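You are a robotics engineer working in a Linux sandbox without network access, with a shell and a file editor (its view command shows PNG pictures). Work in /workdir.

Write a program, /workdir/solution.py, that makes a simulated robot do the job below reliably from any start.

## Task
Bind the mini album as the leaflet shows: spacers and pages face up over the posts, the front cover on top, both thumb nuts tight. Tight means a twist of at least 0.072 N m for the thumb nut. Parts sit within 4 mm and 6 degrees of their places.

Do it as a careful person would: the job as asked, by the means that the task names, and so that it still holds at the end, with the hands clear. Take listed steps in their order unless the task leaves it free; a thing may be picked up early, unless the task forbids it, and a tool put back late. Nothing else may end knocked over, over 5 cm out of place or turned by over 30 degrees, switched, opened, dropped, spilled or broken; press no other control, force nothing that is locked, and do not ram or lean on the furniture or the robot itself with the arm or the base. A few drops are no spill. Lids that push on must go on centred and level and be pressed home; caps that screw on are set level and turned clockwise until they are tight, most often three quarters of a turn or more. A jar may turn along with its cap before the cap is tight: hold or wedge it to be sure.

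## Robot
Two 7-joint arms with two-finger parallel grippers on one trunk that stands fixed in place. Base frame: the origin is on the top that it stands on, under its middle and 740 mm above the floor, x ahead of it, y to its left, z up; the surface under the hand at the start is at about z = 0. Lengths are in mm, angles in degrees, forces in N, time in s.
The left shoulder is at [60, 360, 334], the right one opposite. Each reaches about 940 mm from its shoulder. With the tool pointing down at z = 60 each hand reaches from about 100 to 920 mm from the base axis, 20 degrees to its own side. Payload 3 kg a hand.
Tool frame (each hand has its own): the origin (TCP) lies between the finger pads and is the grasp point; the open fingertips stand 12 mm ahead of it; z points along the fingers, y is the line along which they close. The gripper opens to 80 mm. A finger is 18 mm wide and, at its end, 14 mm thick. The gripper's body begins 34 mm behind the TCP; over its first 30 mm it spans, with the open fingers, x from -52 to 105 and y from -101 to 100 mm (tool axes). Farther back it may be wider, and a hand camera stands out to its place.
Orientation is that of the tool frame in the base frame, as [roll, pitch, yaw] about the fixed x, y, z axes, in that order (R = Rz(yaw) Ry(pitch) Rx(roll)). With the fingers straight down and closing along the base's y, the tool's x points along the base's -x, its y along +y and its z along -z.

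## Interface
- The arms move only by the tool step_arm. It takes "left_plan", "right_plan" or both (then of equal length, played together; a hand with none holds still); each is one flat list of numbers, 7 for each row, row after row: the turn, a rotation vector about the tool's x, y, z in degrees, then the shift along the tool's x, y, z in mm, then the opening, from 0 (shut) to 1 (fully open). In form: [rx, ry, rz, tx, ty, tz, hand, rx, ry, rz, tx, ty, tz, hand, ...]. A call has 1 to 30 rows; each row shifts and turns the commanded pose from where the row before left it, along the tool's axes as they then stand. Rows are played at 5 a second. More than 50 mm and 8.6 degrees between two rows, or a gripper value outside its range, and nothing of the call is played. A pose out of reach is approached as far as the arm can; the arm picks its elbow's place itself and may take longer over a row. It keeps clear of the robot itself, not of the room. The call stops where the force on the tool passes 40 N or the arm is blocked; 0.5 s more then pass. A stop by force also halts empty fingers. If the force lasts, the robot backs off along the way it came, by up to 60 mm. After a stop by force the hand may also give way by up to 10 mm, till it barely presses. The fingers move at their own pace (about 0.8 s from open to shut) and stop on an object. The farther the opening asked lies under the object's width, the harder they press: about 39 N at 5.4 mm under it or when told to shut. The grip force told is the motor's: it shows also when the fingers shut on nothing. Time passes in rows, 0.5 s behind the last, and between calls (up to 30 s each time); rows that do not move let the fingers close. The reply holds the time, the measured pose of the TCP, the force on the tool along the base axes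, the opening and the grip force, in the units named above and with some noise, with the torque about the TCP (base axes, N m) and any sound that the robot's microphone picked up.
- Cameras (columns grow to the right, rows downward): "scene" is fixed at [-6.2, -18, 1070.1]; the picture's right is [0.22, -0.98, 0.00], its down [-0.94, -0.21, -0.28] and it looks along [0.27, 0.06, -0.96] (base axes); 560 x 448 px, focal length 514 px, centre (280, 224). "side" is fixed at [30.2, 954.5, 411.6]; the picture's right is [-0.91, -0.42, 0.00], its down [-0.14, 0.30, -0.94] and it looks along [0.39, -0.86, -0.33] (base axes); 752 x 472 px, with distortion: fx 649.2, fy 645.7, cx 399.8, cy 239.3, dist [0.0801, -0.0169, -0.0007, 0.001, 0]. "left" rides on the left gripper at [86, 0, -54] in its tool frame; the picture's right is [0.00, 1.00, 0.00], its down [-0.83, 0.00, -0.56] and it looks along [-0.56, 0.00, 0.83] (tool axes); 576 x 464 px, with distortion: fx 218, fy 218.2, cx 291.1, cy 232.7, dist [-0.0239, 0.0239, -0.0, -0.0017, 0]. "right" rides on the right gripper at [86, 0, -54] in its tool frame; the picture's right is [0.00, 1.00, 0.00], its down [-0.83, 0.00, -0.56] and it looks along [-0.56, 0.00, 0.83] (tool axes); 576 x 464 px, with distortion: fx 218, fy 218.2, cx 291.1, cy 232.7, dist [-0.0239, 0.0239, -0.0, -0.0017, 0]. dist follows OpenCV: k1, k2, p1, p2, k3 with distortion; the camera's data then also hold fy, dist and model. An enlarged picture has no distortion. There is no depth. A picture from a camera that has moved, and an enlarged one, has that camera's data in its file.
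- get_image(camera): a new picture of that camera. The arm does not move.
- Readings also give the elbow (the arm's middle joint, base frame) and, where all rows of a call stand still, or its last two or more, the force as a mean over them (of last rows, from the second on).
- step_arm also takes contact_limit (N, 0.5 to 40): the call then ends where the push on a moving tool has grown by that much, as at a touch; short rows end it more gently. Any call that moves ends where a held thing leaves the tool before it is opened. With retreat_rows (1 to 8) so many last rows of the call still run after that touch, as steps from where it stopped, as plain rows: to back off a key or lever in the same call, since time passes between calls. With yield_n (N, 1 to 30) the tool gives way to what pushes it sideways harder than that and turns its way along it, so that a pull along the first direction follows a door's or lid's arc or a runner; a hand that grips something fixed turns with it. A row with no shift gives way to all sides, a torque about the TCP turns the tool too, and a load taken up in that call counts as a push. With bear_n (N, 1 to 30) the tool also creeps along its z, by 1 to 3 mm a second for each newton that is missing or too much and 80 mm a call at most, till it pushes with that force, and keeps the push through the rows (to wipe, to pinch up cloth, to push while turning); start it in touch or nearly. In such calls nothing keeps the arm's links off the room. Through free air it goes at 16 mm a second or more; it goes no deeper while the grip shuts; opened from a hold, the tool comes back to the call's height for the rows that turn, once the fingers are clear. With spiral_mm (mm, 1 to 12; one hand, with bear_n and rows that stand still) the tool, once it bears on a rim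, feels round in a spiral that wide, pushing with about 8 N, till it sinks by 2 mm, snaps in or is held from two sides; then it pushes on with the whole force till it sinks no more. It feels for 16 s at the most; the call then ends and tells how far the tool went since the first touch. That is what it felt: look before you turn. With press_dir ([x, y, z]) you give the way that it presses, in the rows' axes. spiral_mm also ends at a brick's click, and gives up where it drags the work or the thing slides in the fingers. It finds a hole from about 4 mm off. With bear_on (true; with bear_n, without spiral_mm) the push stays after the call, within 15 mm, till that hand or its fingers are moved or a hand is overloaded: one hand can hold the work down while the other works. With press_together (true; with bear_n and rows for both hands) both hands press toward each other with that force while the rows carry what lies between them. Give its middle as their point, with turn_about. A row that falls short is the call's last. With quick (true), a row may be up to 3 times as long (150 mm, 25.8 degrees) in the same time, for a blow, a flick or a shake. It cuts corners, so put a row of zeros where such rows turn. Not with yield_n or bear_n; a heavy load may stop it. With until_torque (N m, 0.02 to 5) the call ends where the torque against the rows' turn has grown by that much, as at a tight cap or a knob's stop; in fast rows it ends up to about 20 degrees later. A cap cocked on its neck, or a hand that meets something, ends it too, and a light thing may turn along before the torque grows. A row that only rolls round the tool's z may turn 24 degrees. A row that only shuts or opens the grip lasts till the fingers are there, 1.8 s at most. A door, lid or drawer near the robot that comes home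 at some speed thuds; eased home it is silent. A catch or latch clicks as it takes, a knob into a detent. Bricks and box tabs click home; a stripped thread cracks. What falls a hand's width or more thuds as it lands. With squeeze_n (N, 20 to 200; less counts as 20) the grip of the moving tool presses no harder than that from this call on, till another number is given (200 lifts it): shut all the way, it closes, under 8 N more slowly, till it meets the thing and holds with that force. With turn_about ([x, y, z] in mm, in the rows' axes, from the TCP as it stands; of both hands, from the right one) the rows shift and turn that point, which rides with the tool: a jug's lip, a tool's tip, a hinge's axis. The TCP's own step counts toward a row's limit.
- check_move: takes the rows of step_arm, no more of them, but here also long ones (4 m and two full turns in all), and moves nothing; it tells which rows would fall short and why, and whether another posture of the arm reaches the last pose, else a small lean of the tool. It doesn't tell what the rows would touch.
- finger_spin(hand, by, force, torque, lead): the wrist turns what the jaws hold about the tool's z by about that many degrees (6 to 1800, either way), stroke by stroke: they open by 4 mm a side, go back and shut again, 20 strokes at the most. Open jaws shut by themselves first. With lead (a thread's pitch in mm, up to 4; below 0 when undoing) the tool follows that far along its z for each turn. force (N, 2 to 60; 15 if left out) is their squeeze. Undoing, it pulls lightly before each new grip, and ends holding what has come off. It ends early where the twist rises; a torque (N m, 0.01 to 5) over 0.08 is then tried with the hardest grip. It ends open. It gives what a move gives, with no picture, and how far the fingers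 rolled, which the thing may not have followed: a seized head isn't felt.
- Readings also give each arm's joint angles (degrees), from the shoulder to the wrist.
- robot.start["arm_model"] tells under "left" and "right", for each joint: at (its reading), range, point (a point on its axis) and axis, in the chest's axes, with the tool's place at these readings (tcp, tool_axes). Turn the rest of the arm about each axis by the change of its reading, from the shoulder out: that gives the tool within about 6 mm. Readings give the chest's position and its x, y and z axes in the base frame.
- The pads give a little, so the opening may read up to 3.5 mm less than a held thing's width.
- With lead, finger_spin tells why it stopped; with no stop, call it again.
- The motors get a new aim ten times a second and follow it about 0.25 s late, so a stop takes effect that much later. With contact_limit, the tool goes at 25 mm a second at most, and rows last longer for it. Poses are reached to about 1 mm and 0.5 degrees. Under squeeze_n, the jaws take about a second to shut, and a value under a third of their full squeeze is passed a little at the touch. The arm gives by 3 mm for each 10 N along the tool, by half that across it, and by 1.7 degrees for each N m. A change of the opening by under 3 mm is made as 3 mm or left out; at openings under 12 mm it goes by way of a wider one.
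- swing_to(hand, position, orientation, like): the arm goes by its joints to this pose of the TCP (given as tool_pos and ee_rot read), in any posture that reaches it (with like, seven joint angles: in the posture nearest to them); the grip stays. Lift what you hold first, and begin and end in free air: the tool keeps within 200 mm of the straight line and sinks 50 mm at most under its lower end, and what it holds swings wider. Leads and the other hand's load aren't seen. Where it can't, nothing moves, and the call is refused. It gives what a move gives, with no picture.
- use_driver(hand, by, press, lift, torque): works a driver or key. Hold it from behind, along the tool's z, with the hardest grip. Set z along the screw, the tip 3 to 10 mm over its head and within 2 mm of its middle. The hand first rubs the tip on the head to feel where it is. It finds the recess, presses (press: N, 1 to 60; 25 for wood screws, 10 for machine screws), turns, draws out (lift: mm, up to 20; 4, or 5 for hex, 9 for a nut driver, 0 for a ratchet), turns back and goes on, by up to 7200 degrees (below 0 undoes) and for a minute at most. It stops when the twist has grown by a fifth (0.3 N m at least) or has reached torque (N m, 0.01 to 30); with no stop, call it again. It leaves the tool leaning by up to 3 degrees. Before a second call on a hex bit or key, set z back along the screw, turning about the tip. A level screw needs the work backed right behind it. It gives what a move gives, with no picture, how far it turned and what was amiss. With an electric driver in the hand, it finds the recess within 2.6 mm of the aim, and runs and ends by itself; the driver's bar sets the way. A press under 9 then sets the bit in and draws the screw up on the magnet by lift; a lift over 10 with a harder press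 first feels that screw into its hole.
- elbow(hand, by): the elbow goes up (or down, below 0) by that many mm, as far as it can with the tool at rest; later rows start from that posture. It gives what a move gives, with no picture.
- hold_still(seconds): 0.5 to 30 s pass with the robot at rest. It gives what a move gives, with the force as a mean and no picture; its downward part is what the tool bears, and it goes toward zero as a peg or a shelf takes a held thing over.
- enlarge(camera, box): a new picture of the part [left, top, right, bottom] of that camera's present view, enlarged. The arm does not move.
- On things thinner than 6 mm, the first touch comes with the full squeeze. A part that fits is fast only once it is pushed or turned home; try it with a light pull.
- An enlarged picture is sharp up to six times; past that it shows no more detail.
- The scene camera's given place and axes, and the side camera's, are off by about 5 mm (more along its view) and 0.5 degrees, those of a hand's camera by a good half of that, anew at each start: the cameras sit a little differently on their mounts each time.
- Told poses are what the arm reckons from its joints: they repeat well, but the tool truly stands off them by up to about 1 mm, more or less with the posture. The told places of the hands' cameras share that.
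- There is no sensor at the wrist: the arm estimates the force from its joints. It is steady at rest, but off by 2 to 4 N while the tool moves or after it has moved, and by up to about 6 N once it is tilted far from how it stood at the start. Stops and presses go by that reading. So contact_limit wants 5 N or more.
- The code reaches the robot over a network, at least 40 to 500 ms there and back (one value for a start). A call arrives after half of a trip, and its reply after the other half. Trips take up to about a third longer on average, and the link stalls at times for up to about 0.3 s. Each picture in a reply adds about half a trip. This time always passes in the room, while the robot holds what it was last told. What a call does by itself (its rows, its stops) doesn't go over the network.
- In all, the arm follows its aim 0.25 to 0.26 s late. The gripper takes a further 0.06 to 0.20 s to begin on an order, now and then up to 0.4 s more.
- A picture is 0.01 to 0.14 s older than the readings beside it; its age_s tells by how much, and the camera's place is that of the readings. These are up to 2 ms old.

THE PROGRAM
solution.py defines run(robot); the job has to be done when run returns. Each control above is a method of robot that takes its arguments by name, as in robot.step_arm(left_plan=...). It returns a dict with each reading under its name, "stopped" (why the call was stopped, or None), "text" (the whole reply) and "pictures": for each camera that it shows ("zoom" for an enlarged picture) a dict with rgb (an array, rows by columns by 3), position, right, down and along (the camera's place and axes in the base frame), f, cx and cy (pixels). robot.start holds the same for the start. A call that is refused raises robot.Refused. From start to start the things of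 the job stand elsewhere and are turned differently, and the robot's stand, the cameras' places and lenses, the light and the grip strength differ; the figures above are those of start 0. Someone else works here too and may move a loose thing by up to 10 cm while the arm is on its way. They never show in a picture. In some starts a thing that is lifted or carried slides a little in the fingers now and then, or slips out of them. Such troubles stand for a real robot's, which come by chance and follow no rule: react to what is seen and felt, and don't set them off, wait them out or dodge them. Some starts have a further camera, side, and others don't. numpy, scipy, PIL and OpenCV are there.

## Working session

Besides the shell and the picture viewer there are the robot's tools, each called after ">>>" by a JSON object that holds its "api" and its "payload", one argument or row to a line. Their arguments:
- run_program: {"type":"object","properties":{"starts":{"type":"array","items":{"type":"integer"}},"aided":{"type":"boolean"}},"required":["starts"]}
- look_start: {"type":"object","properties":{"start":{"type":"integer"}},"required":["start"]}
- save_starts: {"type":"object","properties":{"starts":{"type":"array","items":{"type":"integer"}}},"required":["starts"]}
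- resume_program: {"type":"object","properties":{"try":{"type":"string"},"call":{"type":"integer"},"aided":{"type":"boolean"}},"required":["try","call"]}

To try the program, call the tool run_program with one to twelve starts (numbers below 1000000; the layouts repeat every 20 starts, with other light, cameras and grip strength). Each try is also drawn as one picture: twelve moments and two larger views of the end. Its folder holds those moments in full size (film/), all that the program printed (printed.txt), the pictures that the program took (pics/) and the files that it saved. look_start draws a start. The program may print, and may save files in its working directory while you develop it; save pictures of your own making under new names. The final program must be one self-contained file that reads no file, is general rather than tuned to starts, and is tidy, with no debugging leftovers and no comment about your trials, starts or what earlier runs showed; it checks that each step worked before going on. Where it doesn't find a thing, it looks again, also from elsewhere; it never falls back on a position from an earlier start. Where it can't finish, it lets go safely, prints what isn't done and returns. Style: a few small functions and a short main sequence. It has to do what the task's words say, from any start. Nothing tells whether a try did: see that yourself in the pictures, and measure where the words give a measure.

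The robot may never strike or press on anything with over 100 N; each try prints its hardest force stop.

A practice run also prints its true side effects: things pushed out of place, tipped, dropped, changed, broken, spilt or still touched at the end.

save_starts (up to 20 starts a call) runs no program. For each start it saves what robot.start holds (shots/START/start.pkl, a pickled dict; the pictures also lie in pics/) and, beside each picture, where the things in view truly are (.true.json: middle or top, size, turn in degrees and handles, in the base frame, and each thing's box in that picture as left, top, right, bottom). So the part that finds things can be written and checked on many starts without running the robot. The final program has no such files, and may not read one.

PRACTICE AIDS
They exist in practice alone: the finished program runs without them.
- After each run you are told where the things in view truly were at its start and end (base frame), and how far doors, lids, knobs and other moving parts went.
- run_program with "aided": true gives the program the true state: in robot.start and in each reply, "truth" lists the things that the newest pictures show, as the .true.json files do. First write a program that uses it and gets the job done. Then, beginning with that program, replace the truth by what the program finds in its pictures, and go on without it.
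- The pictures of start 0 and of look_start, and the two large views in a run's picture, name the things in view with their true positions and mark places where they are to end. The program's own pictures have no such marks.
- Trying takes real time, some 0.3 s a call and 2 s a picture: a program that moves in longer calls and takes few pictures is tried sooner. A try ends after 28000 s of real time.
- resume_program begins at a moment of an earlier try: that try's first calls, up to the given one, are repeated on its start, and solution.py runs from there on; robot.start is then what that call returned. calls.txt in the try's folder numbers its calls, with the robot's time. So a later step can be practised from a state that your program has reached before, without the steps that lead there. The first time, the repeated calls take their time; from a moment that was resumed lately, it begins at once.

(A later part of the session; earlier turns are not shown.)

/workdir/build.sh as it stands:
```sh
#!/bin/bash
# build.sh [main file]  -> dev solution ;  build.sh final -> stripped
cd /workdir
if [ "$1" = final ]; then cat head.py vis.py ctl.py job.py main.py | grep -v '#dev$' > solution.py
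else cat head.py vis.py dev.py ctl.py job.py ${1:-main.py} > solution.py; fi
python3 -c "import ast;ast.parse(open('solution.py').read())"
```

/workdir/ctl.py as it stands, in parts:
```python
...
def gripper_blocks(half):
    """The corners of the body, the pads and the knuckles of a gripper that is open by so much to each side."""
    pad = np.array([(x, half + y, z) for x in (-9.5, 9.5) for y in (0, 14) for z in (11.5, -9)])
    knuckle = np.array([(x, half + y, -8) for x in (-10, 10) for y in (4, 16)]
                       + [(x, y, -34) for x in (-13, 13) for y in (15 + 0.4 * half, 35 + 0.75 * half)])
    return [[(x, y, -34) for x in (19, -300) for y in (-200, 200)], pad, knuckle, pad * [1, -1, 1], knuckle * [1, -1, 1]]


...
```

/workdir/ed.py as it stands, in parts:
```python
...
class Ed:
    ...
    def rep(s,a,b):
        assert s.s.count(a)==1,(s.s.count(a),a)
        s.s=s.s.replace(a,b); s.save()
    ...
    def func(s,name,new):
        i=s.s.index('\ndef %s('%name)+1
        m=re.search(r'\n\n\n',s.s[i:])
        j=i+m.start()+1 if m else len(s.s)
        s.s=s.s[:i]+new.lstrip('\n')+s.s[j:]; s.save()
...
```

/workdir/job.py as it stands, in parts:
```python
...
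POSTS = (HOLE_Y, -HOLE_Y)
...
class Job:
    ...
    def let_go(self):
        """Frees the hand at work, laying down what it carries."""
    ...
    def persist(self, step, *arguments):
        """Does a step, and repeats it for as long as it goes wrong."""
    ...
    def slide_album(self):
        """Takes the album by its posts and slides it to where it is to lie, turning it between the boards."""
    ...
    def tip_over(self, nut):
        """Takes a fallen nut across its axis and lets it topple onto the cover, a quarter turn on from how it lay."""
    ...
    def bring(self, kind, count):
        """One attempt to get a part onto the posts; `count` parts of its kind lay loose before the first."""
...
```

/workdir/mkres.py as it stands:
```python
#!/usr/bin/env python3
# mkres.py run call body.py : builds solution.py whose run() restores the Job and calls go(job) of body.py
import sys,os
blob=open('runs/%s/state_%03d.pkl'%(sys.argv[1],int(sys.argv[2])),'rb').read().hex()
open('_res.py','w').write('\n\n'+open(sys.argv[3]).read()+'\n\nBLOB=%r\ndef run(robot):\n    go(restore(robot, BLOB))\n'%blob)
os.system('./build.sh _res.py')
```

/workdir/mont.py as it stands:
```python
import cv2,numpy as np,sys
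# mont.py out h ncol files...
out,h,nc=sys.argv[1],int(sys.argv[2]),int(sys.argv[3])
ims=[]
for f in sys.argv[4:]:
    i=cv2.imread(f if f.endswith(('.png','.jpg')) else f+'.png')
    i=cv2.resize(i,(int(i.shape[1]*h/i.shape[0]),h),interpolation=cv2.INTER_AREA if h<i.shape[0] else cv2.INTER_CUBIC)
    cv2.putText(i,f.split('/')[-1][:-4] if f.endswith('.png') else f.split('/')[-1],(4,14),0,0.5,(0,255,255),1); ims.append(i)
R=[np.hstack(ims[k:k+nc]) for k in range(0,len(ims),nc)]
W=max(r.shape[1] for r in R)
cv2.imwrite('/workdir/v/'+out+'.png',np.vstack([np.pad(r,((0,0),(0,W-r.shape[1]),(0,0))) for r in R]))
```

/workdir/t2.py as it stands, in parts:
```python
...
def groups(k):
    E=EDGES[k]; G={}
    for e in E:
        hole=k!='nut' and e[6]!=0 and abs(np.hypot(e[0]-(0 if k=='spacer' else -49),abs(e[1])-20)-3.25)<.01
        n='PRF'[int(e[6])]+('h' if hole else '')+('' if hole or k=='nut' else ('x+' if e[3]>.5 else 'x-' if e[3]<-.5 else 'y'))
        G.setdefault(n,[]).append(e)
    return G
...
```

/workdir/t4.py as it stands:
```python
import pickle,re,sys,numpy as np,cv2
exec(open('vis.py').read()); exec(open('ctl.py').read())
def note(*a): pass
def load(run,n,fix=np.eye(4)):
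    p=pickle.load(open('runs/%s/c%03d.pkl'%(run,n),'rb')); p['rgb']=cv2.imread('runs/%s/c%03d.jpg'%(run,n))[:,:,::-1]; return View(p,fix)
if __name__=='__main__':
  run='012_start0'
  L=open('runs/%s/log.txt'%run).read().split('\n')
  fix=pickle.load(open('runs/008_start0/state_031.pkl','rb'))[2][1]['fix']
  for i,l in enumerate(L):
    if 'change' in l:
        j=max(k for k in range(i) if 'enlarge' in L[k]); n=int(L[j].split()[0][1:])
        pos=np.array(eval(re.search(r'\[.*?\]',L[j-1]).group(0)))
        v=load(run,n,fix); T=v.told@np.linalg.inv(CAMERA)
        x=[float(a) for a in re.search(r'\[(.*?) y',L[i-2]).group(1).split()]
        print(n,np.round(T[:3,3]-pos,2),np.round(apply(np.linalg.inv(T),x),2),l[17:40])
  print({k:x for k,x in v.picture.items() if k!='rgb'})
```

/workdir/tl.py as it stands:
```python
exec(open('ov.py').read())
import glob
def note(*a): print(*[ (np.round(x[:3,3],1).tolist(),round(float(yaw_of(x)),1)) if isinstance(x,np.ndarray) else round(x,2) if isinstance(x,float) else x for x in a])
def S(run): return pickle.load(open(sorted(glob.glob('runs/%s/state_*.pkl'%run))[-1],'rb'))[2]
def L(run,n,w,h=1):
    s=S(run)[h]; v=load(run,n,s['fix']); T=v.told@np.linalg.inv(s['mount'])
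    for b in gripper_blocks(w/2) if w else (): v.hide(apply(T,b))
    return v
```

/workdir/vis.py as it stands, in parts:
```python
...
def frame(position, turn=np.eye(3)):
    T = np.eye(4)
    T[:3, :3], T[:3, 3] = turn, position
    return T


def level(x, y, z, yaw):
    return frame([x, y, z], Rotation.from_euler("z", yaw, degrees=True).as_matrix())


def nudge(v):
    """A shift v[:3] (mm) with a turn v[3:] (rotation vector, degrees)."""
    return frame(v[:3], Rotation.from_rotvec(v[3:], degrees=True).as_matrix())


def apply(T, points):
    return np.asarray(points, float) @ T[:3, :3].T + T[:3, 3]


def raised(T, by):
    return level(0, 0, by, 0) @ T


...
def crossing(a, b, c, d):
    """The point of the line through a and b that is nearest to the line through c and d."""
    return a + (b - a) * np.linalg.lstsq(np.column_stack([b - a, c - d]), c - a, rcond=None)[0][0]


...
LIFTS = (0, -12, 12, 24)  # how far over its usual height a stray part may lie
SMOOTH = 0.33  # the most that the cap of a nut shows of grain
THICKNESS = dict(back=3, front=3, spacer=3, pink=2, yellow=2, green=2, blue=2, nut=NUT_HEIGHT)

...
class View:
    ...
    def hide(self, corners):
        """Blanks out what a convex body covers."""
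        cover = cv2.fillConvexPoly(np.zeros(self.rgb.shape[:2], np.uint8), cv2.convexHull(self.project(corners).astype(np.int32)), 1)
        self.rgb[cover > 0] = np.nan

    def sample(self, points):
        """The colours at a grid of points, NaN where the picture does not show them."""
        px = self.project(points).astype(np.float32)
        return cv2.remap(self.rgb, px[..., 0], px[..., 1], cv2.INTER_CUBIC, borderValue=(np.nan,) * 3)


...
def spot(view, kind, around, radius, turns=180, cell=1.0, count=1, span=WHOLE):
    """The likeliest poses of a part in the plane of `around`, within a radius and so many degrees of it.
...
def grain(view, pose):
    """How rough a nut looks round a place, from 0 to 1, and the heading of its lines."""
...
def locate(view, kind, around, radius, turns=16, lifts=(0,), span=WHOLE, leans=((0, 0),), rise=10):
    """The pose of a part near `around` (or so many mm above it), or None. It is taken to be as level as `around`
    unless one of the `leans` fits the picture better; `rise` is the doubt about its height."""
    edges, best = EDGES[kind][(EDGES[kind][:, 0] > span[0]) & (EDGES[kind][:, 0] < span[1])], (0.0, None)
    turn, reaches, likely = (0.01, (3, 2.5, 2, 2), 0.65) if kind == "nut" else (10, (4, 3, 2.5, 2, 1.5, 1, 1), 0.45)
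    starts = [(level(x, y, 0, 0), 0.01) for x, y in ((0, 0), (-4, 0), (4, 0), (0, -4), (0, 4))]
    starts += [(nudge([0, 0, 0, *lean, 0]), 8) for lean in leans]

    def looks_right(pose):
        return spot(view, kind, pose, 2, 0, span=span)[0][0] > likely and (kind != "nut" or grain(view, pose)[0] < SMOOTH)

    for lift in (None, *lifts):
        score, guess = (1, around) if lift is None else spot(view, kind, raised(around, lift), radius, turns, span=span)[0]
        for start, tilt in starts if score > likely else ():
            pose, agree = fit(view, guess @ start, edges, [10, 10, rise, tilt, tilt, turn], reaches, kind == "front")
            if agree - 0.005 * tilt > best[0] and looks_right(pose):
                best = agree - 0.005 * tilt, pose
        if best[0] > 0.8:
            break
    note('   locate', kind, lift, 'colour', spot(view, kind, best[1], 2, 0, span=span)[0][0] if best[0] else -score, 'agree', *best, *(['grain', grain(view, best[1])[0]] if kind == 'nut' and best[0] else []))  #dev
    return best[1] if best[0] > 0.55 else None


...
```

View /workdir/v/m.png

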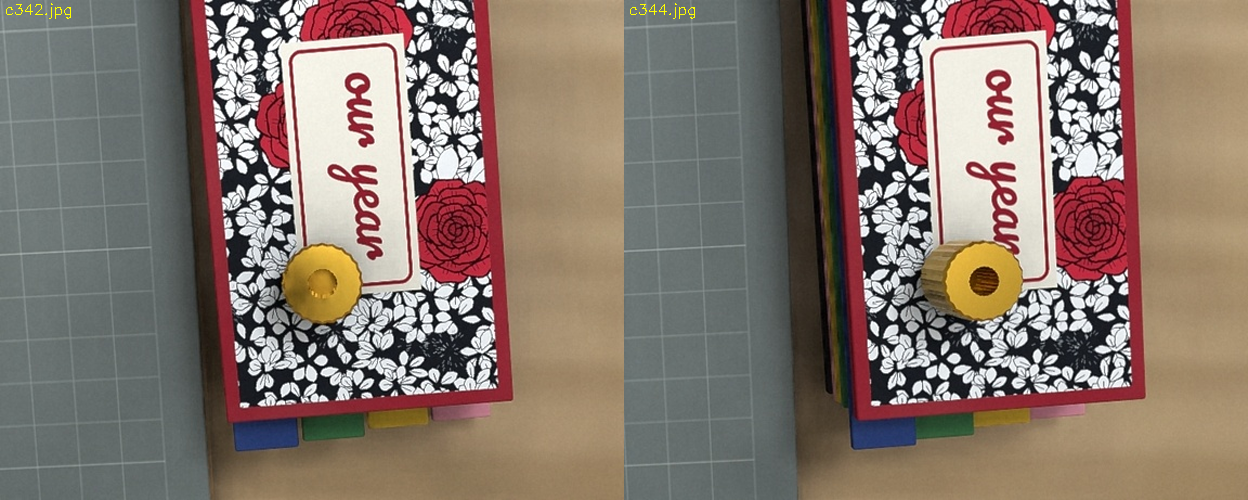

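```bash
cd /workdir && cat ov.py | head -40; cat ed.py; cat > t14.py <<'EOF'
exec(open('tl.py').read())
import re
fix=S('032_start3')[1]; run='034_start3'
def LL(n,w=80):
    v=load(run,n,fix['fix']); T=v.told@np.linalg.inv(fix['mount'])
    for b in gripper_blocks(w/2): v.hide(apply(T,b))
    return v
lines=open('runs/%s/log.txt'%run).read().split('\n')
pairs=[];cand=None;enl=[]
for l in lines:
    m=re.match(r'  candidate (\S+) \[(\S+) (\S+) (\S+)',l)
    if m: cand=[float(x) for x in m.groups()]; enl=[]
    m=re.match(r'#(\d+) enlarge R',l)
    if m and cand:
        enl.append(int(m.group(1)))
    if l.startswith('   locate nut') and len(enl)==2: pairs.append((cand,enl)); enl=[]
def note(*a): pass
def hole(view,top):
    x,y=np.meshgrid(*[np.arange(-12,13)/2]*2); r=np.hypot(x,y)
    light=np.log(view.sample(apply(top,np.stack([x,y,0*x],-1))).mean(-1).clip(1))
    return np.median(light[(r>3.5)&(r<6)])-np.median(light[r<2])
for cand,(a,b) in pairs[:24]:
    first,second=LL(a),LL(b); around=level(*cand[1:],0)
    def both(lift):
        s,m=spot(first,'nut',raised(around,lift),30)[0]
        s2=spot(second,'nut',m,2)[0][0]
        return (s*s2)**.5,s,s2,m
    r=max(map(both,range(-15,31,3)),key=lambda s:s[0]); m=r[3]
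    tops=[locate(v,'nut',raised(m,4),6,leans=()) for v in (first,second)]
    print(a,b,cand,np.round(r[:3],2),np.round(m[:3,3],1),[None if t is None else (np.round(t[:3,3],1).tolist(),round(grain(v,t)[0],2),round(hole(v,t),2)) for v,t in zip((first,second),tops)])
EOF
python3 t14.py
```

```text
exec(open('t4.py').read().split("if __name__")[0])
def fixes(run,n):
    return [h['fix'] for h in pickle.load(open('runs/%s/state_%03d.pkl'%(run,n),'rb'))[2]]
def draw(v,items,out,scale=2):
    im=cv2.resize(np.ascontiguousarray(v.picture['rgb'][:,:,::-1]),None,fx=scale,fy=scale,interpolation=cv2.INTER_CUBIC)
    for pose,edges in items:
        pts,ac,seen,st=trace(v,pose,edges,1)
        miss=((v.project(apply(pose,pts))-seen)*ac).sum(1)
        for p,m,s in zip(v.project(apply(pose,pts)),miss,st):
            cv2.circle(im,tuple(int(x) for x in (p+.5)*scale),2,(0,255,0) if abs(m)<.35 and s>.4 else (0,0,255),-1)
    cv2.imwrite('v/%s.png'%out,im)
import re
class Ed:
    def __init__(s,f): s.f=f; s.s=open(f).read()
    def rep(s,a,b):
        assert s.s.count(a)==1,(s.s.count(a),a)
        s.s=s.s.replace(a,b); s.save()
    def method(s,name,new):
        i=s.s.index('    def %s('%name)
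        m=re.search(r'\n\n(    (def |# ---|@)|\n)',s.s[i:])
        j=i+m.start()+1 if m else len(s.s)
        s.s=s.s[:i]+new.lstrip('\n')+s.s[j:]; s.save()
    def func(s,name,new):
        i=s.s.index('\ndef %s('%name)+1
        m=re.search(r'\n\n\n',s.s[i:])
        j=i+m.start()+1 if m else len(s.s)
        s.s=s.s[:i]+new.lstrip('\n')+s.s[j:]; s.save()
    def save(s): open(s.f,'w').write(s.s)
320 322 [0.81, 383.6, -275.3, 18.0] [0.94 0.93 0.94] [ 384.6 -277.3    9. ] [None, None]
342 344 [0.79, 365.0, -66.5, 18.0] [0.78 0.8  0.77] [367.  -65.5  45. ] [None, None]
347 349 [0.72, 399.0, -49.5, 18.0] [0.71 0.66 0.76] [372.  -62.5  30. ] [([367.4, -65.2, 45.7], np.float32(0.23), np.float32(-0.15)), None]
354 356 [0.82, 369.0, -76.0, 18.0] [0.78 0.78 0.77] [367. -64.  42.] [([367.9, -65.4, 41.9], np.float32(0.27), np.float32(0.11)), None]
362 364 [0.8, 368.0, -53.0, 18.0] [0.8 0.8 0.8] [368. -66.  45.] [([367.4, -64.8, 51.0], np.float32(0.25), np.float32(-0.05)), None]
381 383 [0.89, 443.0, -327.0, 18.0] [0.93 0.93 0.92] [ 447. -326.    9.] [([442.6, -326.3, 19.5], np.float32(0.01), np.float32(0.0)), ([442.0, -327.7, 20.8], np.float32(0.01), np.float32(0.0))]
425 427 [0.8, 368.0, -75.0, 18.0] [0.79 0.8  0.78] [367. -64.  42.] [([367.8, -65.7, 42.7], np.float32(0.28), np.float32(0.08)), None]
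435 437 [0.8, 369.0, -53.0, 18.0] [0.8  0.81 0.8 ] [367. -65.  45.] [None, None]
446 448 [0.92, 443.0, -327.0, 18.0] [0.94 0.93 0.95] [ 445. -326.   12.] [([442.1, -326.4, 20.1], np.float32(0.01), np.float32(0.0)), ([442.1, -327.4, 20.5], np.float32(0.01), np.float32(0.0))]
457 459 [0.88, 443.0, -327.0, 18.0] [0.93 0.96 0.9 ] [ 447. -326.    9.] [([442.2, -326.3, 20.0], np.float32(0.01), np.float32(0.0)), ([441.9, -327.6, 20.8], np.float32(0.01), np.float32(0.0))]
463 465 [0.9, 443.0, -327.0, 18.0] [0.94 0.95 0.94] [ 447. -326.    9.] [([442.3, -326.2, 20.1], np.float32(0.01), np.float32(0.0)), ([442.0, -327.7, 20.9], np.float32(0.01), np.float32(-0.0))]
472 474 [0.8, 368.0, -53.0, 18.0] [0.8  0.8  0.79] [368. -66.  42.] [None, None]
484 486 [0.81, 368.0, -75.0, 18.0] [0.78 0.81 0.76] [367. -65.  45.] [([368.0, -65.7, 41.9], np.float32(0.27), np.float32(0.07)), None]
537 539 [0.84, 369.0, -76.0, 18.0] [0.79 0.81 0.77] [367. -64.  42.] [([368.2, -65.7, 41.7], np.float32(0.29), np.float32(0.09)), None]
547 549 [0.8, 369.0, -53.0, 18.0] [0.81 0.82 0.8 ] [368. -66.  45.] [None, None]
556 558 [0.91, 443.0, -327.0, 18.0] [0.92 0.91 0.92] [ 447. -326.    9.] [([442.0, -326.4, 20.6], np.float32(0.01), np.float32(0.0)), ([441.9, -327.7, 20.9], np.float32(0.01), np.float32(0.0))]
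567 569 [0.89, 443.0, -327.0, 18.0] [0.94 0.94 0.94] [ 447. -327.    9.] [([442.1, -326.6, 20.2], np.float32(0.01), np.float32(-0.0)), ([441.9, -327.8, 21.0], np.float32(0.01), np.float32(0.0))]
573 575 [0.89, 443.0, -327.0, 18.0] [0.89 0.93 0.86] [ 447. -326.    9.] [([442.4, -326.4, 19.9], np.float32(0.01), np.float32(0.0)), ([442.6, -327.4, 19.8], np.float32(0.01), np.float32(0.0))]
582 584 [0.8, 368.0, -53.0, 18.0] [0.8  0.81 0.79] [368. -66.  45.] [None, None]
594 596 [0.82, 368.0, -75.0, 18.0] [0.77 0.79 0.75] [367. -64.  42.] [([367.7, -65.5, 42.0], np.float32(0.28), np.float32(0.1)), None]
646 648 [0.81, 369.0, -76.0, 18.0] [0.78 0.8  0.76] [367. -64.  42.] [([367.9, -65.5, 41.3], np.float32(0.29), np.float32(0.1)), None]
656 658 [0.79, 368.0, -53.0, 18.0] [0.82 0.84 0.8 ] [368. -66.  45.] [None, None]
667 669 [0.9, 443.0, -327.0, 18.0] [0.94 0.95 0.94] [ 444. -326.   15.] [([441.9, -326.4, 20.7], np.float32(0.01), np.float32(0.0)), ([441.5, -328.1, 21.8], np.float32(0.01), np.float32(-0.0))]
678 680 [0.88, 443.0, -327.0, 18.0] [0.93 0.94 0.93] [ 447. -326.    9.] [([442.2, -326.1, 20.2], np.float32(0.01), np.float32(-0.0)), ([441.6, -327.9, 21.5], np.float32(0.01), np.float32(-0.0))]
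```

```bash
cd /workdir && python3 - <<'EOF'
from ed import Ed
e=Ed('vis.py')
e.func('place_nut','''
def place_nut(first, second, around):
    """A nut's pose from two views, or None. The frame of one that has fallen over has its z along the nut's lines."""
    def seen_in_both(lift):
        score, middle = spot(first, "nut", raised(around, lift), 30)[0]
        return min(score, spot(second, "nut", middle, 2)[0][0]), middle

    score, middle = max(map(seen_in_both, range(-15, 31, 3)), key=lambda seen: seen[0])
    note('   blob', score, middle, *grain(first, middle))  #dev
    if score < 0.72:
        return None
    caps = [locate(view, "nut", raised(middle, 4), 6, leans=()) for view in (first, second)]
    if all(cap is not None for cap in caps):
        return frame(crossing(first.eye, caps[0][:3, 3], second.eye, caps[1][:3, 3]))
    return level(*middle[:3, 3], grain(first, middle)[1]) @ nudge([0, 0, 0, 0, 90, 0])
''')
EOF
cat > t15.py <<'EOF'
exec(open('tl.py').read())
import re,os
def note(*a): pass
for run in sorted(glob.glob('runs/0[23]*')):
    if not glob.glob(run+'/state_*.pkl') or not os.path.exists(run+'/log.txt'): continue
    r=run[5:]; out=[]; n=None
    for l in open(run+'/log.txt'):
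        m=re.match(r'#(\d+) enlarge R',l)
        if m: n=int(m.group(1))
        m=re.match(r'   locate nut .*agree (\S+) \[(\S+) (\S+) (\S+)',l)
        if m and n:
            try: v=L(r,n,0)
            except Exception as e: continue
            out.append((n,round(float(grain(v,level(*[float(x) for x in m.groups()[1:]],0))[0]),2)))
    if out: print(r,out)
EOF
python3 t15.py
```

```text
022_start5 [(290, 0.19), (290, 0.19), (290, 0.04), (290, 0.04), (292, 0.17), (292, 0.17), (292, 0.01), (292, 0.01), (297, 0.01), (297, 0.01), (297, 0.01), (297, 0.01)]
027_start5 [(307, 0.05), (316, 0.15), (354, 0.02), (358, 0.07)]
028_start5 [(307, 0.04), (317, 0.14), (323, 0.16), (326, 0.0)]
030_start15 [(329, 0.07), (337, 0.25), (344, 0.31), (350, 0.01), (354, 0.21), (378, 0.02)]
030_start5 [(335, 0.05), (375, 0.2), (378, 0.35), (381, 0.02), (385, 0.07), (392, 0.01), (399, 0.0), (406, 0.05), (413, 0.05), (420, 0.01)]
030_start8 [(408, 0.09), (419, 0.2), (427, 0.16), (433, 0.0), (438, 0.11), (461, 0.03)]
030_start9 [(320, 0.08), (330, 0.19), (338, 0.15), (340, 0.09), (348, 0.09), (354, 0.01), (362, 0.08), (370, 0.13), (378, 0.21), (384, 0.01), (388, 0.17), (398, 0.02), (402, 0.16), (423, 0.04)]
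031_start0 [(339, 0.03), (347, 0.27), (356, 0.03), (359, 0.03), (363, 0.82), (365, 0.83), (369, 0.85), (376, 0.02), (380, 0.81), (382, 0.83), (385, 0.83), (391, 0.03), (395, 0.79), (397, 0.79), (401, 0.82), (407, 0.02), (411, 0.29), (413, 0.07), (415, 0.08), (417, 0.08), (422, 0.03), (427, 0.01), (431, 0.09), (433, 0.1), (438, 0.75), (443, 0.01), (447, 0.07), (449, 0.08), (454, 0.03)]
031_start1 [(313, 0.04), (321, 0.15), (329, 0.12), (331, 0.07), (337, 0.07), (343, 0.0), (351, 0.03), (359, 0.07), (367, 0.02), (369, 0.02), (376, 0.01), (391, 0.0), (397, 0.01)]
031_start15 [(319, 0.07), (327, 0.32), (348, 0.02), (360, 0.09), (366, 0.06), (381, 0.01), (389, 0.11), (393, 0.82), (398, 0.05), (401, 0.08), (403, 0.09), (407, 0.05), (414, 0.2), (419, 0.03), (421, 0.07), (424, 0.08), (426, 0.08), (430, 0.03), (434, 0.18), (439, 0.04), (441, 0.03), (444, 0.07), (446, 0.08), (450, 0.03), (454, 0.72), (459, 0.03), (461, 0.01), (464, 0.08), (466, 0.08), (469, 0.04), (473, 0.19), (478, 0.03), (481, 0.08), (483, 0.08), (487, 0.05), (491, 0.19), (496, 0.07), (499, 0.08), (501, 0.09), (505, 0.03)]
031_start5 [(323, 0.04), (331, 0.09), (348, 0.0), (350, 0.42), (356, 0.02), (361, 0.0), (366, 0.0), (374, 0.04), (383, 0.19), (398, 0.0), (400, 0.02), (407, 0.02), (412, 0.0), (417, 0.0), (422, 0.0)]
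032_start15 [(304, 0.06), (315, 0.21), (321, 0.27), (323, 0.08), (330, 0.06), (336, 0.01), (343, 0.07), (354, 0.07), (360, 0.04), (362, 0.14), (369, 0.03), (375, 0.01), (380, 0.01)]
032_start3 [(319, 0.07), (334, 0.43), (336, 0.51), (340, 0.62), (352, 0.66), (372, 0.72), (380, 0.01), (382, 0.01), (384, 0.39), (386, 0.4), (390, 0.72), (401, 0.69), (422, 0.73), (433, 0.69), (453, 0.72), (464, 0.75), (491, 0.73), (502, 0.71)]
032_start8 [(336, 0.1), (349, 0.19), (355, 0.1), (357, 0.04), (363, 0.04), (368, 0.03), (375, 0.11), (386, 0.21), (394, 0.17), (396, 0.03), (403, 0.41), (412, 0.02), (417, 0.03), (422, 0.02), (427, 0.03), (432, 0.03)]
```

```bash
cd /workdir && grep -A1 "^#350 " runs/031_start5/log.txt | cut -c1-200; grep -A2 "^#403 " runs/032_start8/log.txt | cut -c1-200;  grep -A2 "^#378 " runs/030_start5/log.txt | cut -c1-200; python3 mont.py m 380 3 runs/031_start5/c350.jpg runs/032_start8/c403.jpg runs/030_start5/c378.jpg runs/031_start15/c327.jpg runs/032_start3/c384.jpg runs/032_start3/c334.jpg
```

```text
#350 enlarge R 
   locate front 0 score 0.93 agree 0.74 [333.7 -15.4 29.1 y1.5 t0.0]
#403 enlarge R 
   locate front 0 colour 0.86 agree 0.70 [336.5 -29.7 28.7 y-0.8 t0.0]
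  posts 0 [0.0 0.0 0.0 y-0.0 t0.0] album [336.5 -29.7 -0.3 y-0.8 t0.0]
#378 enlarge R 
   locate nut 24 score 0.46 agree 0.33 [276.2 -41.9 -2.3 y-0.6 t12.4]
  candidate 0.50 [442.2 -64.0 18.0 y0.0 t0.0]
```

View /workdir/v/m.png

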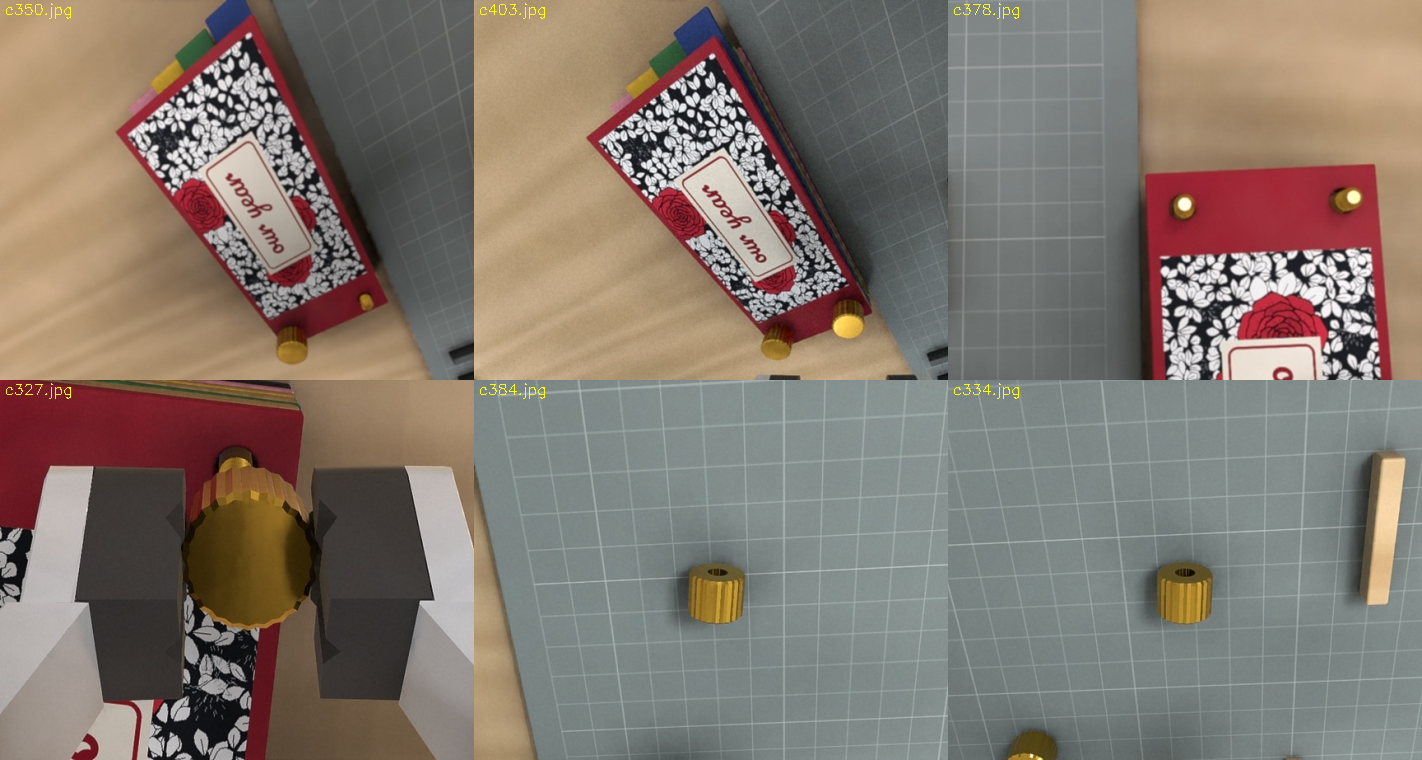

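```bash
cd /workdir && python3 - <<'EOF'
from ed import Ed
e=Ed('vis.py')
e.rep('SMOOTH = 0.33  # the most that the cap of a nut shows of grain\n','SMOOTH, ROUGH = 0.25, 0.55  # the most grain that the cap of a nut shows in the open, and with things mirrored in it\n')
e.rep('grain(view, pose)[0] < SMOOTH)','grain(view, pose)[0] < ROUGH)')
e.rep('    if all(cap is not None for cap in caps):','    if all(cap is not None and grain(view, cap)[0] < SMOOTH for view, cap in zip((first, second), caps)):')
EOF
cat > b10.py <<'EOF'
def go(job):
    job.kind='nut'; job.rests=job.places['nut'][:1]; job.missed=Counter()
    job.right.aim=job.right.pose; job.right.opening=0; job.hand=job.right
    job.album=job.bench
    job.places['nut'].pop(0)
    global ATTEMPTS
    ATTEMPTS=5
    try:
        job.let_go()
        job.bring('nut',2); job.nuts+=1
        job.persist(job.tighten, POSTS[0])
    except Trouble as t: print(t)
EOF
python3 mkres.py 032_start3 304 b10.py
```

```text
(no output)
```

>>> {"api": "resume_program", "payload": {
  "try": "032_start3",
  "call": 324
}}

```text
start 3: the program ran to its end; ended at 1060 s after 76 calls; force stops 0; side effects: none; picture: runs/035_start3/film.png
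truly, at the start (base frame, mm): album back cover middle [351.0, 61.0, 18.0], turned 68.0 degrees; spacer strip middle [263.0, -129.0, 16.0], turned -87.0 degrees; pink album page middle [324.0, 267.0, 17.0], turned -79.0 degrees; spacer strip middle [266.0, -179.0, 16.0], turned -87.0 degrees; yellow album page middle [366.0, -188.0, 17.0], turned -87.0 degrees; spacer strip middle [268.0, -229.0, 16.0], turned -87.0 degrees; green album page middle [408.0, 359.0, 17.0], turned -79.0 degrees; spacer strip middle [270.0, -279.0, 16.0], turned -87.0 degrees; blue album page middle [217.0, 292.0, 17.0], turned -79.0 degrees; spacer strip middle [272.0, -329.0, 16.0], turned -87.0 degrees; album front cover middle [467.0, -200.0, 16.0], turned -87.0 degrees; thumb nut middle [372.0, -314.0, 12.0], turned 93.0 degrees; thumb nut middle [444.0, -326.0, 12.0], turned 1.0 degrees; mini album leaflet middle [642.0, 41.0, 133.0], turned -89.0 degrees; mini album parts board middle [368.0, -234.0, 7.0], turned -87.0 degrees; mini album parts board middle [315.0, 315.0, 7.0], turned -79.0 degrees
truly, at the end (base frame, mm): album back cover middle [334.0, -61.0, 18.0], turned 5.0 degrees; spacer strip middle [285.0, -66.0, 4.0], turned 5.0 degrees; pink album page middle [338.0, -61.0, 8.0], turned 5.0 degrees; spacer strip middle [285.0, -66.0, 9.0], turned 5.0 degrees; yellow album page middle [338.0, -61.0, 13.0], turned 5.0 degrees; spacer strip middle [285.0, -65.0, 14.0], turned 5.0 degrees; green album page middle [338.0, -61.0, 18.0], turned 5.0 degrees; spacer strip middle [285.0, -65.0, 19.0], turned 4.0 degrees; blue album page middle [337.0, -61.0, 23.0], turned 5.0 degrees; spacer strip middle [285.0, -65.0, 24.0], turned 5.0 degrees; album front cover middle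 [333.0, -62.0, 27.0], turned 5.0 degrees; thumb nut middle [283.0, -45.0, 34.0], turned 78.0 degrees; thumb nut middle [444.0, -326.0, 12.0], turned 1.0 degrees; mini album parts board middle [368.0, -234.0, 7.0], turned -87.0 degrees; mini album leaflet middle [642.0, 41.0, 133.0], turned -89.0 degrees; mini album parts board middle [315.0, 315.0, 7.0], turned -79.0 degrees
Trying again: the nut is not seen on its post.
Trying again: the nut is not seen on its post.
```

```bash
cd /workdir && sed -n '44,200p' runs/035_start3/log.txt | cut -c1-200 | grep -v "step_arm\|elbow"
```

```text
   locate nut None colour 0.92 agree 0.85 [285.2 -45.8 64.5 y3.3 t0.1] grain 0.12
  in hand change [0.2 -0.4 -0.0 y0.0 t0.0]
  approach miss [0.36, -0.31, -0.7]
  approach miss [-0.24, 0.29, -0.2]
  approach miss [0.06, 0.39, -0.6]
  approach miss [0.26, -0.21, -0.7]
  underside 34.50 nut
  underside 34.50 nut
#342 enlarge R 
   locate front None colour 0.74 agree 0.85 [334.4 -62.3 29.9 y3.5 t0.0]
  posts 0.57 [-2.4 2.1 0.0 y0.2 t0.0] album [331.8 -60.1 0.9 y3.7 t0.0]
   locate nut 0 colour 0.92 agree 0.80 [285.1 -45.1 45.9 y3.5 t0.0] grain 0.03
  seated [0.8 0.2 -0.0 y0.0 t0.0]
#344 enlarge R 
   locate front None colour 0.94 agree 0.85 [334.6 -62.4 28.5 y3.6 t0.0]
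  posts 0.97 [-0.0 0.5 0.0 y-0.0 t0.0] album [334.5 -62.0 -0.5 y3.5 t0.0]
   locate nut None colour 0.72 agree 0.99 [281.9 -43.4 42.5 y3.5 t0.0] grain 0.02
  gap 5.20
#347 finger_spin R {'by': 1800, 'force': 15, 'torque': 0.105, 'lead': 0.8} [282.8, -46.6, 42.6] [-0.3, -1.0, 1.2] 24.40 0.10 -0.10 [94, 19, -30, 154, 44, 14, 120] fingers rolled: 1150.0 strokes: 7
#352 enlarge R 
   locate front None colour 0.94 agree 0.86 [331.6 -65.3 29.0 y1.1 t0.0]
  posts 1.00 [0.1 0.3 0.0 y0.1 t0.0] album [331.7 -64.9 0.0 y1.2 t0.0]
   locate nut 0 colour -0.64 agree 0.00 None
!!!!! the nut is not seen on its post
#356 enlarge R 
  candidate 0.93 [327.7 -67.9 17.0 y0.0 t0.0]
#359 enlarge R 
   locate front None colour 0.93 agree 0.87 [331.4 -65.4 29.3 y1.1 t0.0]
#361 enlarge R 
   locate front None colour 0.93 agree 0.84 [331.6 -65.4 29.1 y1.1 t0.0]
  posts 0.97 [0.1 0.3 0.0 y-0.1 t0.0] album [331.8 -65.2 0.1 y0.9 t0.0]
   locate nut 0 colour -0.60 agree 0.00 None
!!!!! the nut is not seen on its post
#365 enlarge R 
  candidate 0.91 [327.8 -68.2 17.0 y0.0 t0.0]
#368 enlarge R 
   locate front None colour 0.91 agree 0.88 [331.3 -65.4 29.2 y1.1 t0.0]
#370 enlarge R 
   locate front None colour 0.93 agree 0.85 [331.7 -65.2 29.1 y1.1 t0.0]
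  posts 0.94 [0.2 0.3 0.0 y-0.1 t0.0] album [331.9 -64.9 0.1 y1.0 t0.0]
   locate nut None colour 0.68 agree 0.99 [281.8 -45.6 43.1 y1.0 t0.0] grain 0.01
  gap 2.83
#372 finger_spin R {'by': 1800, 'force': 15, 'torque': 0.105, 'lead': 0.8} [282.5, -44.6, 42.7] [-1.1, 0.2, 0.6] 24.20 0.10 -0.14 [50, 15, 3, 157, -7, 8, 1] fingers rolled: 1048.0 strokes: 8 stopped: 
#376 enlarge R 
   locate front None colour 0.71 agree 0.81 [331.6 -62.6 28.9 y3.5 t0.0]
  posts 1.00 [0.3 0.6 0.0 y0.0 t0.0] album [331.8 -61.9 -0.1 y3.5 t0.0]
   locate nut None colour 0.88 agree 0.85 [280.0 -45.7 42.9 y3.5 t0.0] grain 0.01
  gap 0.00
#379 finger_spin R {'by': 1800, 'force': 15, 'torque': 0.105, 'lead': 0.8} [282.1, -45.2, 45.6] [0.5, -0.7, 0.7] 24.10 0.00 -0.15 [57, 14, -1, 157, 4, 9, 57] fingers rolled: 12.0 strokes: 2 stopped: t
```

```bash
cd /workdir && sed -n '1,44p' runs/035_start3/log.txt | cut -c1-200 | grep -v "step_arm\|elbow"; python3 mont.py m 450 3 runs/035_start3/c344.jpg runs/035_start3/c352.jpg runs/035_start3/c370.jpg
```

```text
#308 swing_to L  [529.1, 500.5, 349.2] [-0.4, 2.8, -0.1] 70.10 0.00 -0.04 [-26, -11, 9, 128, 2, 63, 2]
#311 enlarge R 
   locate front None colour 0.94 agree 0.95 [334.5 -62.6 29.3 y3.6 t0.0]
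  posts 0.91 [0.2 0.5 0.0 y-0.1 t0.0] album [334.7 -62.2 0.3 y3.5 t0.0]
   locate nut 0 colour -0.64 agree 0.00 None
#313 enlarge R 
  candidate 0.90 [358.6 -202.7 18.0 y0.0 t0.0]
#316 enlarge R 
#318 enlarge R 
   blob 0.88 [358.6 -203.7 12.0 y0.0 t0.0] 0.02 43.08
   locate nut None colour 0.88 agree 1.00 [357.3 -203.4 11.0 y0.0 t0.0] grain 0.02
   locate nut None colour 0.95 agree 0.94 [357.5 -200.6 11.5 y0.0 t0.0] grain 0.00
  found [357.4 -203.4 18.8 y0.0 t0.0]
#319 check_move R  every row is in reach
  grip Grip(hand='right', x=0, y=0, heading=180, pitch=35, width=15, play=18, depth=11)
#322 enlarge R 
   locate nut None colour 0.97 agree 0.99 [357.4 -203.4 18.9 y-0.0 t0.0] grain 0.05
#329 enlarge R 
   locate front None colour 0.76 agree 0.94 [334.2 -62.8 29.2 y3.6 t0.0]
  posts 0.96 [0.3 0.5 0.0 y-0.4 t0.0] album [334.5 -62.6 0.2 y3.2 t0.0]
  gauge 0.53
#334 enlarge R 
   locate nut None colour 0.92 agree 0.85 [285.2 -45.8 64.5 y3.3 t0.1] grain 0.12
```

View /workdir/v/m.png

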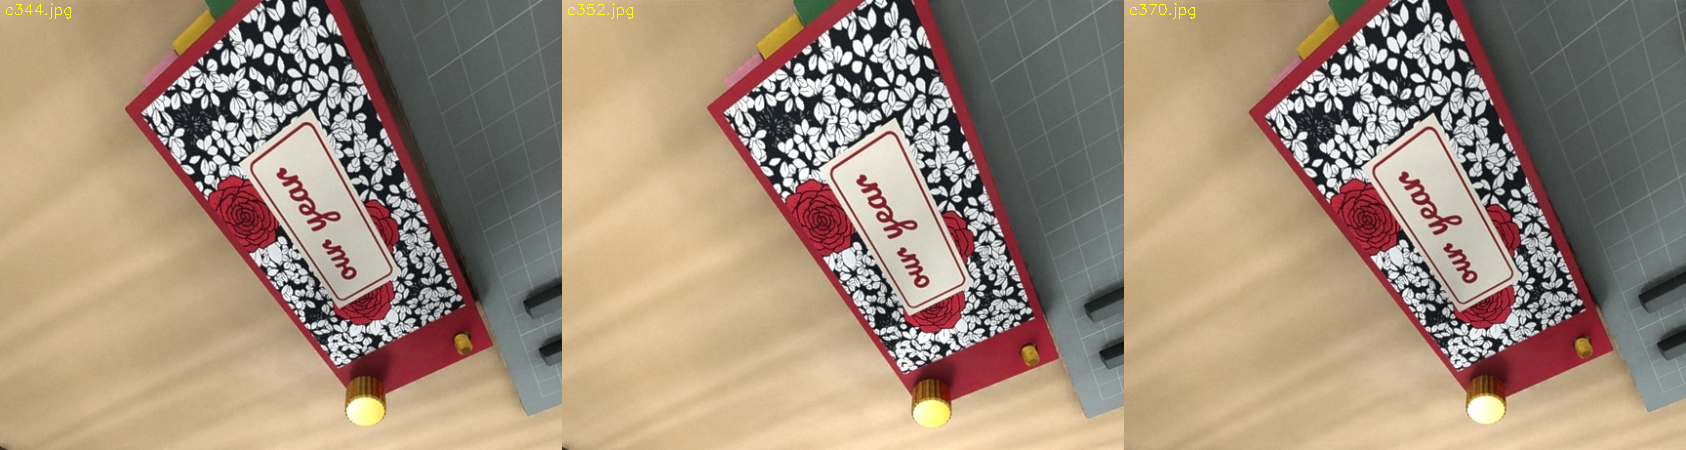

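```bash
cd /workdir && python3 - <<'EOF'
from ed import Ed
e=Ed('vis.py')
e.rep('''    def looks_right(pose):
        return spot(view, kind, pose, 2, 0, span=span)[0][0] > likely and (kind != "nut" or grain(view, pose)[0] < ROUGH)
''','''    def looks_right(pose, agree):
        colour = spot(view, kind, pose, 2, 0, span=span)[0][0]
        return colour > likely if kind != "nut" else colour > (0.45 if agree > 0.85 else likely) and grain(view, pose)[0] < ROUGH
''')
e.rep('and looks_right(pose):','and looks_right(pose, agree):')
EOF
cat > b10.py <<'EOF'
def go(job):
    job.kind='nut'; job.rests=job.places['nut'][:1]; job.missed=Counter()
    global ATTEMPTS
    ATTEMPTS=5
    try:
        job.slide_album()
        nut=job.places['nut'].pop(0)
        job.tip_over(nut@nudge([0,0,0,0,90,0]))
        job.bring('nut',2); job.nuts+=1
        job.persist(job.tighten, POSTS[0])
    except Trouble as t: print(t)
EOF
python3 mkres.py 032_start3 304 b10.py
```

```text
(no output)
```

>>> {"api": "resume_program", "payload": {
  "try": "032_start3",
  "call": 304
}}

```text
start 3: the program ran to its end; ended at 763 s after 22 calls; force stops 0; side effects: none; picture: runs/036_start3/film.png
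truly, at the start (base frame, mm): album back cover middle [351.0, 61.0, 18.0], turned 68.0 degrees; spacer strip middle [263.0, -129.0, 16.0], turned -87.0 degrees; pink album page middle [324.0, 267.0, 17.0], turned -79.0 degrees; spacer strip middle [266.0, -179.0, 16.0], turned -87.0 degrees; yellow album page middle [366.0, -188.0, 17.0], turned -87.0 degrees; spacer strip middle [268.0, -229.0, 16.0], turned -87.0 degrees; green album page middle [408.0, 359.0, 17.0], turned -79.0 degrees; spacer strip middle [270.0, -279.0, 16.0], turned -87.0 degrees; blue album page middle [217.0, 292.0, 17.0], turned -79.0 degrees; spacer strip middle [272.0, -329.0, 16.0], turned -87.0 degrees; album front cover middle [467.0, -200.0, 16.0], turned -87.0 degrees; thumb nut middle [372.0, -314.0, 12.0], turned 93.0 degrees; thumb nut middle [444.0, -326.0, 12.0], turned 1.0 degrees; mini album leaflet middle [642.0, 41.0, 133.0], turned -89.0 degrees; mini album parts board middle [368.0, -234.0, 7.0], turned -87.0 degrees; mini album parts board middle [315.0, 315.0, 7.0], turned -79.0 degrees
truly, at the end (base frame, mm): album back cover middle [334.0, -62.0, 18.0], turned 3.0 degrees; spacer strip middle [286.0, -65.0, 4.0], turned 4.0 degrees; pink album page middle [339.0, -61.0, 8.0], turned 4.0 degrees; spacer strip middle [285.0, -65.0, 9.0], turned 4.0 degrees; yellow album page middle [338.0, -62.0, 13.0], turned 4.0 degrees; spacer strip middle [286.0, -65.0, 14.0], turned 3.0 degrees; green album page middle [338.0, -62.0, 18.0], turned 3.0 degrees; spacer strip middle [285.0, -64.0, 19.0], turned 3.0 degrees; blue album page middle [338.0, -61.0, 23.0], turned 4.0 degrees; spacer strip middle [285.0, -64.0, 24.0], turned 3.0 degrees; album front cover middle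 [334.0, -62.0, 27.0], turned 4.0 degrees; thumb nut middle [360.0, -349.0, 14.0], turned 162.0 degrees; thumb nut middle [444.0, -326.0, 12.0], turned 1.0 degrees; mini album parts board middle [368.0, -234.0, 7.0], turned -87.0 degrees; mini album leaflet middle [642.0, 41.0, 133.0], turned -89.0 degrees; mini album parts board middle [315.0, 315.0, 7.0], turned -79.0 degrees
the right hand was stopped: stopped in row 7 (right hand): the held thing left the tool; the commanded pose is now the measured one
```

```bash
cd /workdir && cat runs/036_start3/log.txt | cut -c1-250
```

```text
#305 step_arm L  [419.1, 499.6, 399.5] [0.0, 0.1, 1.4] 70.10 0.00 0.00 [-31, -32, 8, 139, 4, 72, -5]
#306 step_arm L  [529.3, 499.9, 349.0] [-3.4, 2.0, 0.7] 70.10 0.10 -0.06 [-30, -11, 13, 128, 2, 63, 2]
#307 swing_to L  [529.3, 499.9, 349.0] [-1.6, 0.3, 0.2] 70.10 0.00 -0.08 [-26, -11, 9, 128, 2, 63, 2]
#308 step_arm R  [337.6, 107.9, 93.7] [0.4, -1.3, 1.2] 69.80 0.10 -0.01 [29, 26, 28, 128, -23, 32, -15]
#309 enlarge R 
   locate front None colour 0.96 agree 0.91 [337.2 57.4 28.5 y-89.3 t0.0]
  posts 0.94 [-0.1 0.3 0.0 y-0.1 t0.0] album [337.5 57.6 -0.5 y-89.4 t0.0]
#310 step_arm R {'contact_limit': 7} [336.4, 106.1, 41.6] [0.7, -0.2, 1.8] 69.80 0.00 0.01 [33, 32, 23, 126, -28, 26, -12]
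#311 step_arm R {'squeeze_n': 25} [336.5, 106.2, 41.7] [0.6, 0.0, 1.8] 43.40 21.00 0.02 [33, 32, 23, 126, -28, 26, -12]
#312 step_arm R  [334.5, 105.7, 41.9] [1.3, -0.5, 1.1] 43.40 20.80 -0.02 [33, 32, 23, 126, -28, 26, -11]
#313 step_arm R  [285.2, 54.1, 42.1] [0.1, -0.1, 0.3] 43.40 21.00 -0.01 [15, 31, 39, 138, -49, 26, -87]
#314 step_arm R  [285.8, -64.5, 42.5] [0.3, 0.1, 0.0] 43.40 20.70 -0.18 [4, 20, 37, 155, -54, 15, -91]
#315 step_arm R {'squeeze_n': 25} [285.8, -64.5, 42.5] [0.4, 0.3, 0.1] 56.40 0.00 -0.16 [4, 20, 37, 155, -54, 15, -91]
#316 step_arm R  [286.3, -64.0, 86.8] [0.5, -0.4, -1.3] 56.40 0.10 -0.10 [-14, 10, 60, 160, -30, 18, -109]
#317 check_move R  every row is in reach
#318 step_arm R  [316.4, -151.2, 83.3] [-0.2, 1.1, -0.3] 56.40 0.10 -0.24 [-21, 1, 59, 168, -2, 12, -78]
#319 elbow R {'by': 200} [316.5, -151.1, 83.3] [-0.2, 1.1, -0.3] 56.40 0.10 -0.23 [-21, 1, 59, 168, -2, 12, -78] right hand out of reach, approached as far as the arm can: row 1
#320 check_move R  every row is in reach
#321 step_arm R  [373.2, -313.6, 76.4] [-0.6, 1.6, 0.6] 33.40 0.00 -0.11 [-36, 1, 44, 170, -2, 9, 10]
#322 step_arm R  [372.8, -313.1, 54.3] [-0.2, 0.1, 0.6] 33.40 0.00 0.15 [-33, 9, 30, 167, -40, 7, 37]
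#323 step_arm R {'contact_limit': 7} [373.4, -314.0, 18.3] [-0.2, 0.2, 1.7] 33.40 0.00 -0.03 [-15, 19, 8, 160, -65, 3, 58] stopped in row 20 (right hand): the force on the tool changed by as much as was asked; the commanded pose now lies on the row's
#324 step_arm R  [373.3, -314.0, 20.2] [-0.2, 0.1, -0.1] 33.40 0.10 -0.10 [-16, 18, 9, 161, -64, 3, 56]
#325 step_arm R {'squeeze_n': 25} [373.3, -314.0, 20.2] [-0.2, 0.3, -0.1] 14.40 20.80 -0.11 [-15, 18, 9, 161, -64, 3, 56]
#326 step_arm R  [373.0, -313.5, 90.0] [0.9, -0.1, -0.5] 0.00 15.10 -0.10 [-44, -5, 58, 170, 20, 14, -5] stopped in row 7 (right hand): the held thing left the tool; the commanded pose is now the measured one
```

```bash
cd /workdir && tail -3 runs/036_start3/calls.txt | cut -c1-200; cat > b10.py <<'EOF'
def go(job):
    job.kind='nut'; job.rests=job.places['nut'][:1]; job.missed=Counter()
    job.right.aim=job.right.pose; job.right.opening=0; job.hand=job.right
    job.left.aim=job.left.pose
    job.album=job.bench
    job.places['nut'].pop(0)
    global ATTEMPTS
    ATTEMPTS=5
    try:
        job.let_go()
        job.persist(job.bring,'nut',2); job.nuts+=1
    except Trouble as t: print(t)
EOF
python3 mkres.py 032_start3 304 b10.py
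```

```text
324 758.8 s step_arm
325 760.3 s step_arm
326 762.6 s step_arm
```

>>> {"api": "resume_program", "payload": {
  "try": "036_start3",
  "call": 326
}}

```text
start 3: the program ran to its end; ended at 834 s after 44 calls; force stops 0; side effects: none; picture: runs/037_start3/film.png
truly, at the start (base frame, mm): album back cover middle [351.0, 61.0, 18.0], turned 68.0 degrees; spacer strip middle [263.0, -129.0, 16.0], turned -87.0 degrees; pink album page middle [324.0, 267.0, 17.0], turned -79.0 degrees; spacer strip middle [266.0, -179.0, 16.0], turned -87.0 degrees; yellow album page middle [366.0, -188.0, 17.0], turned -87.0 degrees; spacer strip middle [268.0, -229.0, 16.0], turned -87.0 degrees; green album page middle [408.0, 359.0, 17.0], turned -79.0 degrees; spacer strip middle [270.0, -279.0, 16.0], turned -87.0 degrees; blue album page middle [217.0, 292.0, 17.0], turned -79.0 degrees; spacer strip middle [272.0, -329.0, 16.0], turned -87.0 degrees; album front cover middle [467.0, -200.0, 16.0], turned -87.0 degrees; thumb nut middle [372.0, -314.0, 12.0], turned 93.0 degrees; thumb nut middle [444.0, -326.0, 12.0], turned 1.0 degrees; mini album leaflet middle [642.0, 41.0, 133.0], turned -89.0 degrees; mini album parts board middle [368.0, -234.0, 7.0], turned -87.0 degrees; mini album parts board middle [315.0, 315.0, 7.0], turned -79.0 degrees
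truly, at the end (base frame, mm): album back cover middle [334.0, -62.0, 18.0], turned 4.0 degrees; spacer strip middle [286.0, -65.0, 4.0], turned 4.0 degrees; pink album page middle [339.0, -61.0, 8.0], turned 4.0 degrees; spacer strip middle [285.0, -65.0, 9.0], turned 4.0 degrees; yellow album page middle [338.0, -62.0, 13.0], turned 4.0 degrees; spacer strip middle [285.0, -65.0, 14.0], turned 4.0 degrees; green album page middle [338.0, -62.0, 18.0], turned 4.0 degrees; spacer strip middle [285.0, -65.0, 19.0], turned 3.0 degrees; blue album page middle [338.0, -62.0, 23.0], turned 4.0 degrees; spacer strip middle [285.0, -65.0, 24.0], turned 4.0 degrees; album front cover middle [334.0, -62.0, 27.0], turned 4.0 degrees; thumb nut middle [284.0, -45.0, 39.0], turned 95.0 degrees; thumb nut middle [444.0, -326.0, 12.0], turned 1.0 degrees; mini album parts board middle [368.0, -234.0, 7.0], turned -87.0 degrees; mini album leaflet middle [642.0, 41.0, 133.0], turned -89.0 degrees; mini album parts board middle [315.0, 315.0, 7.0], turned -79.0 degrees
```

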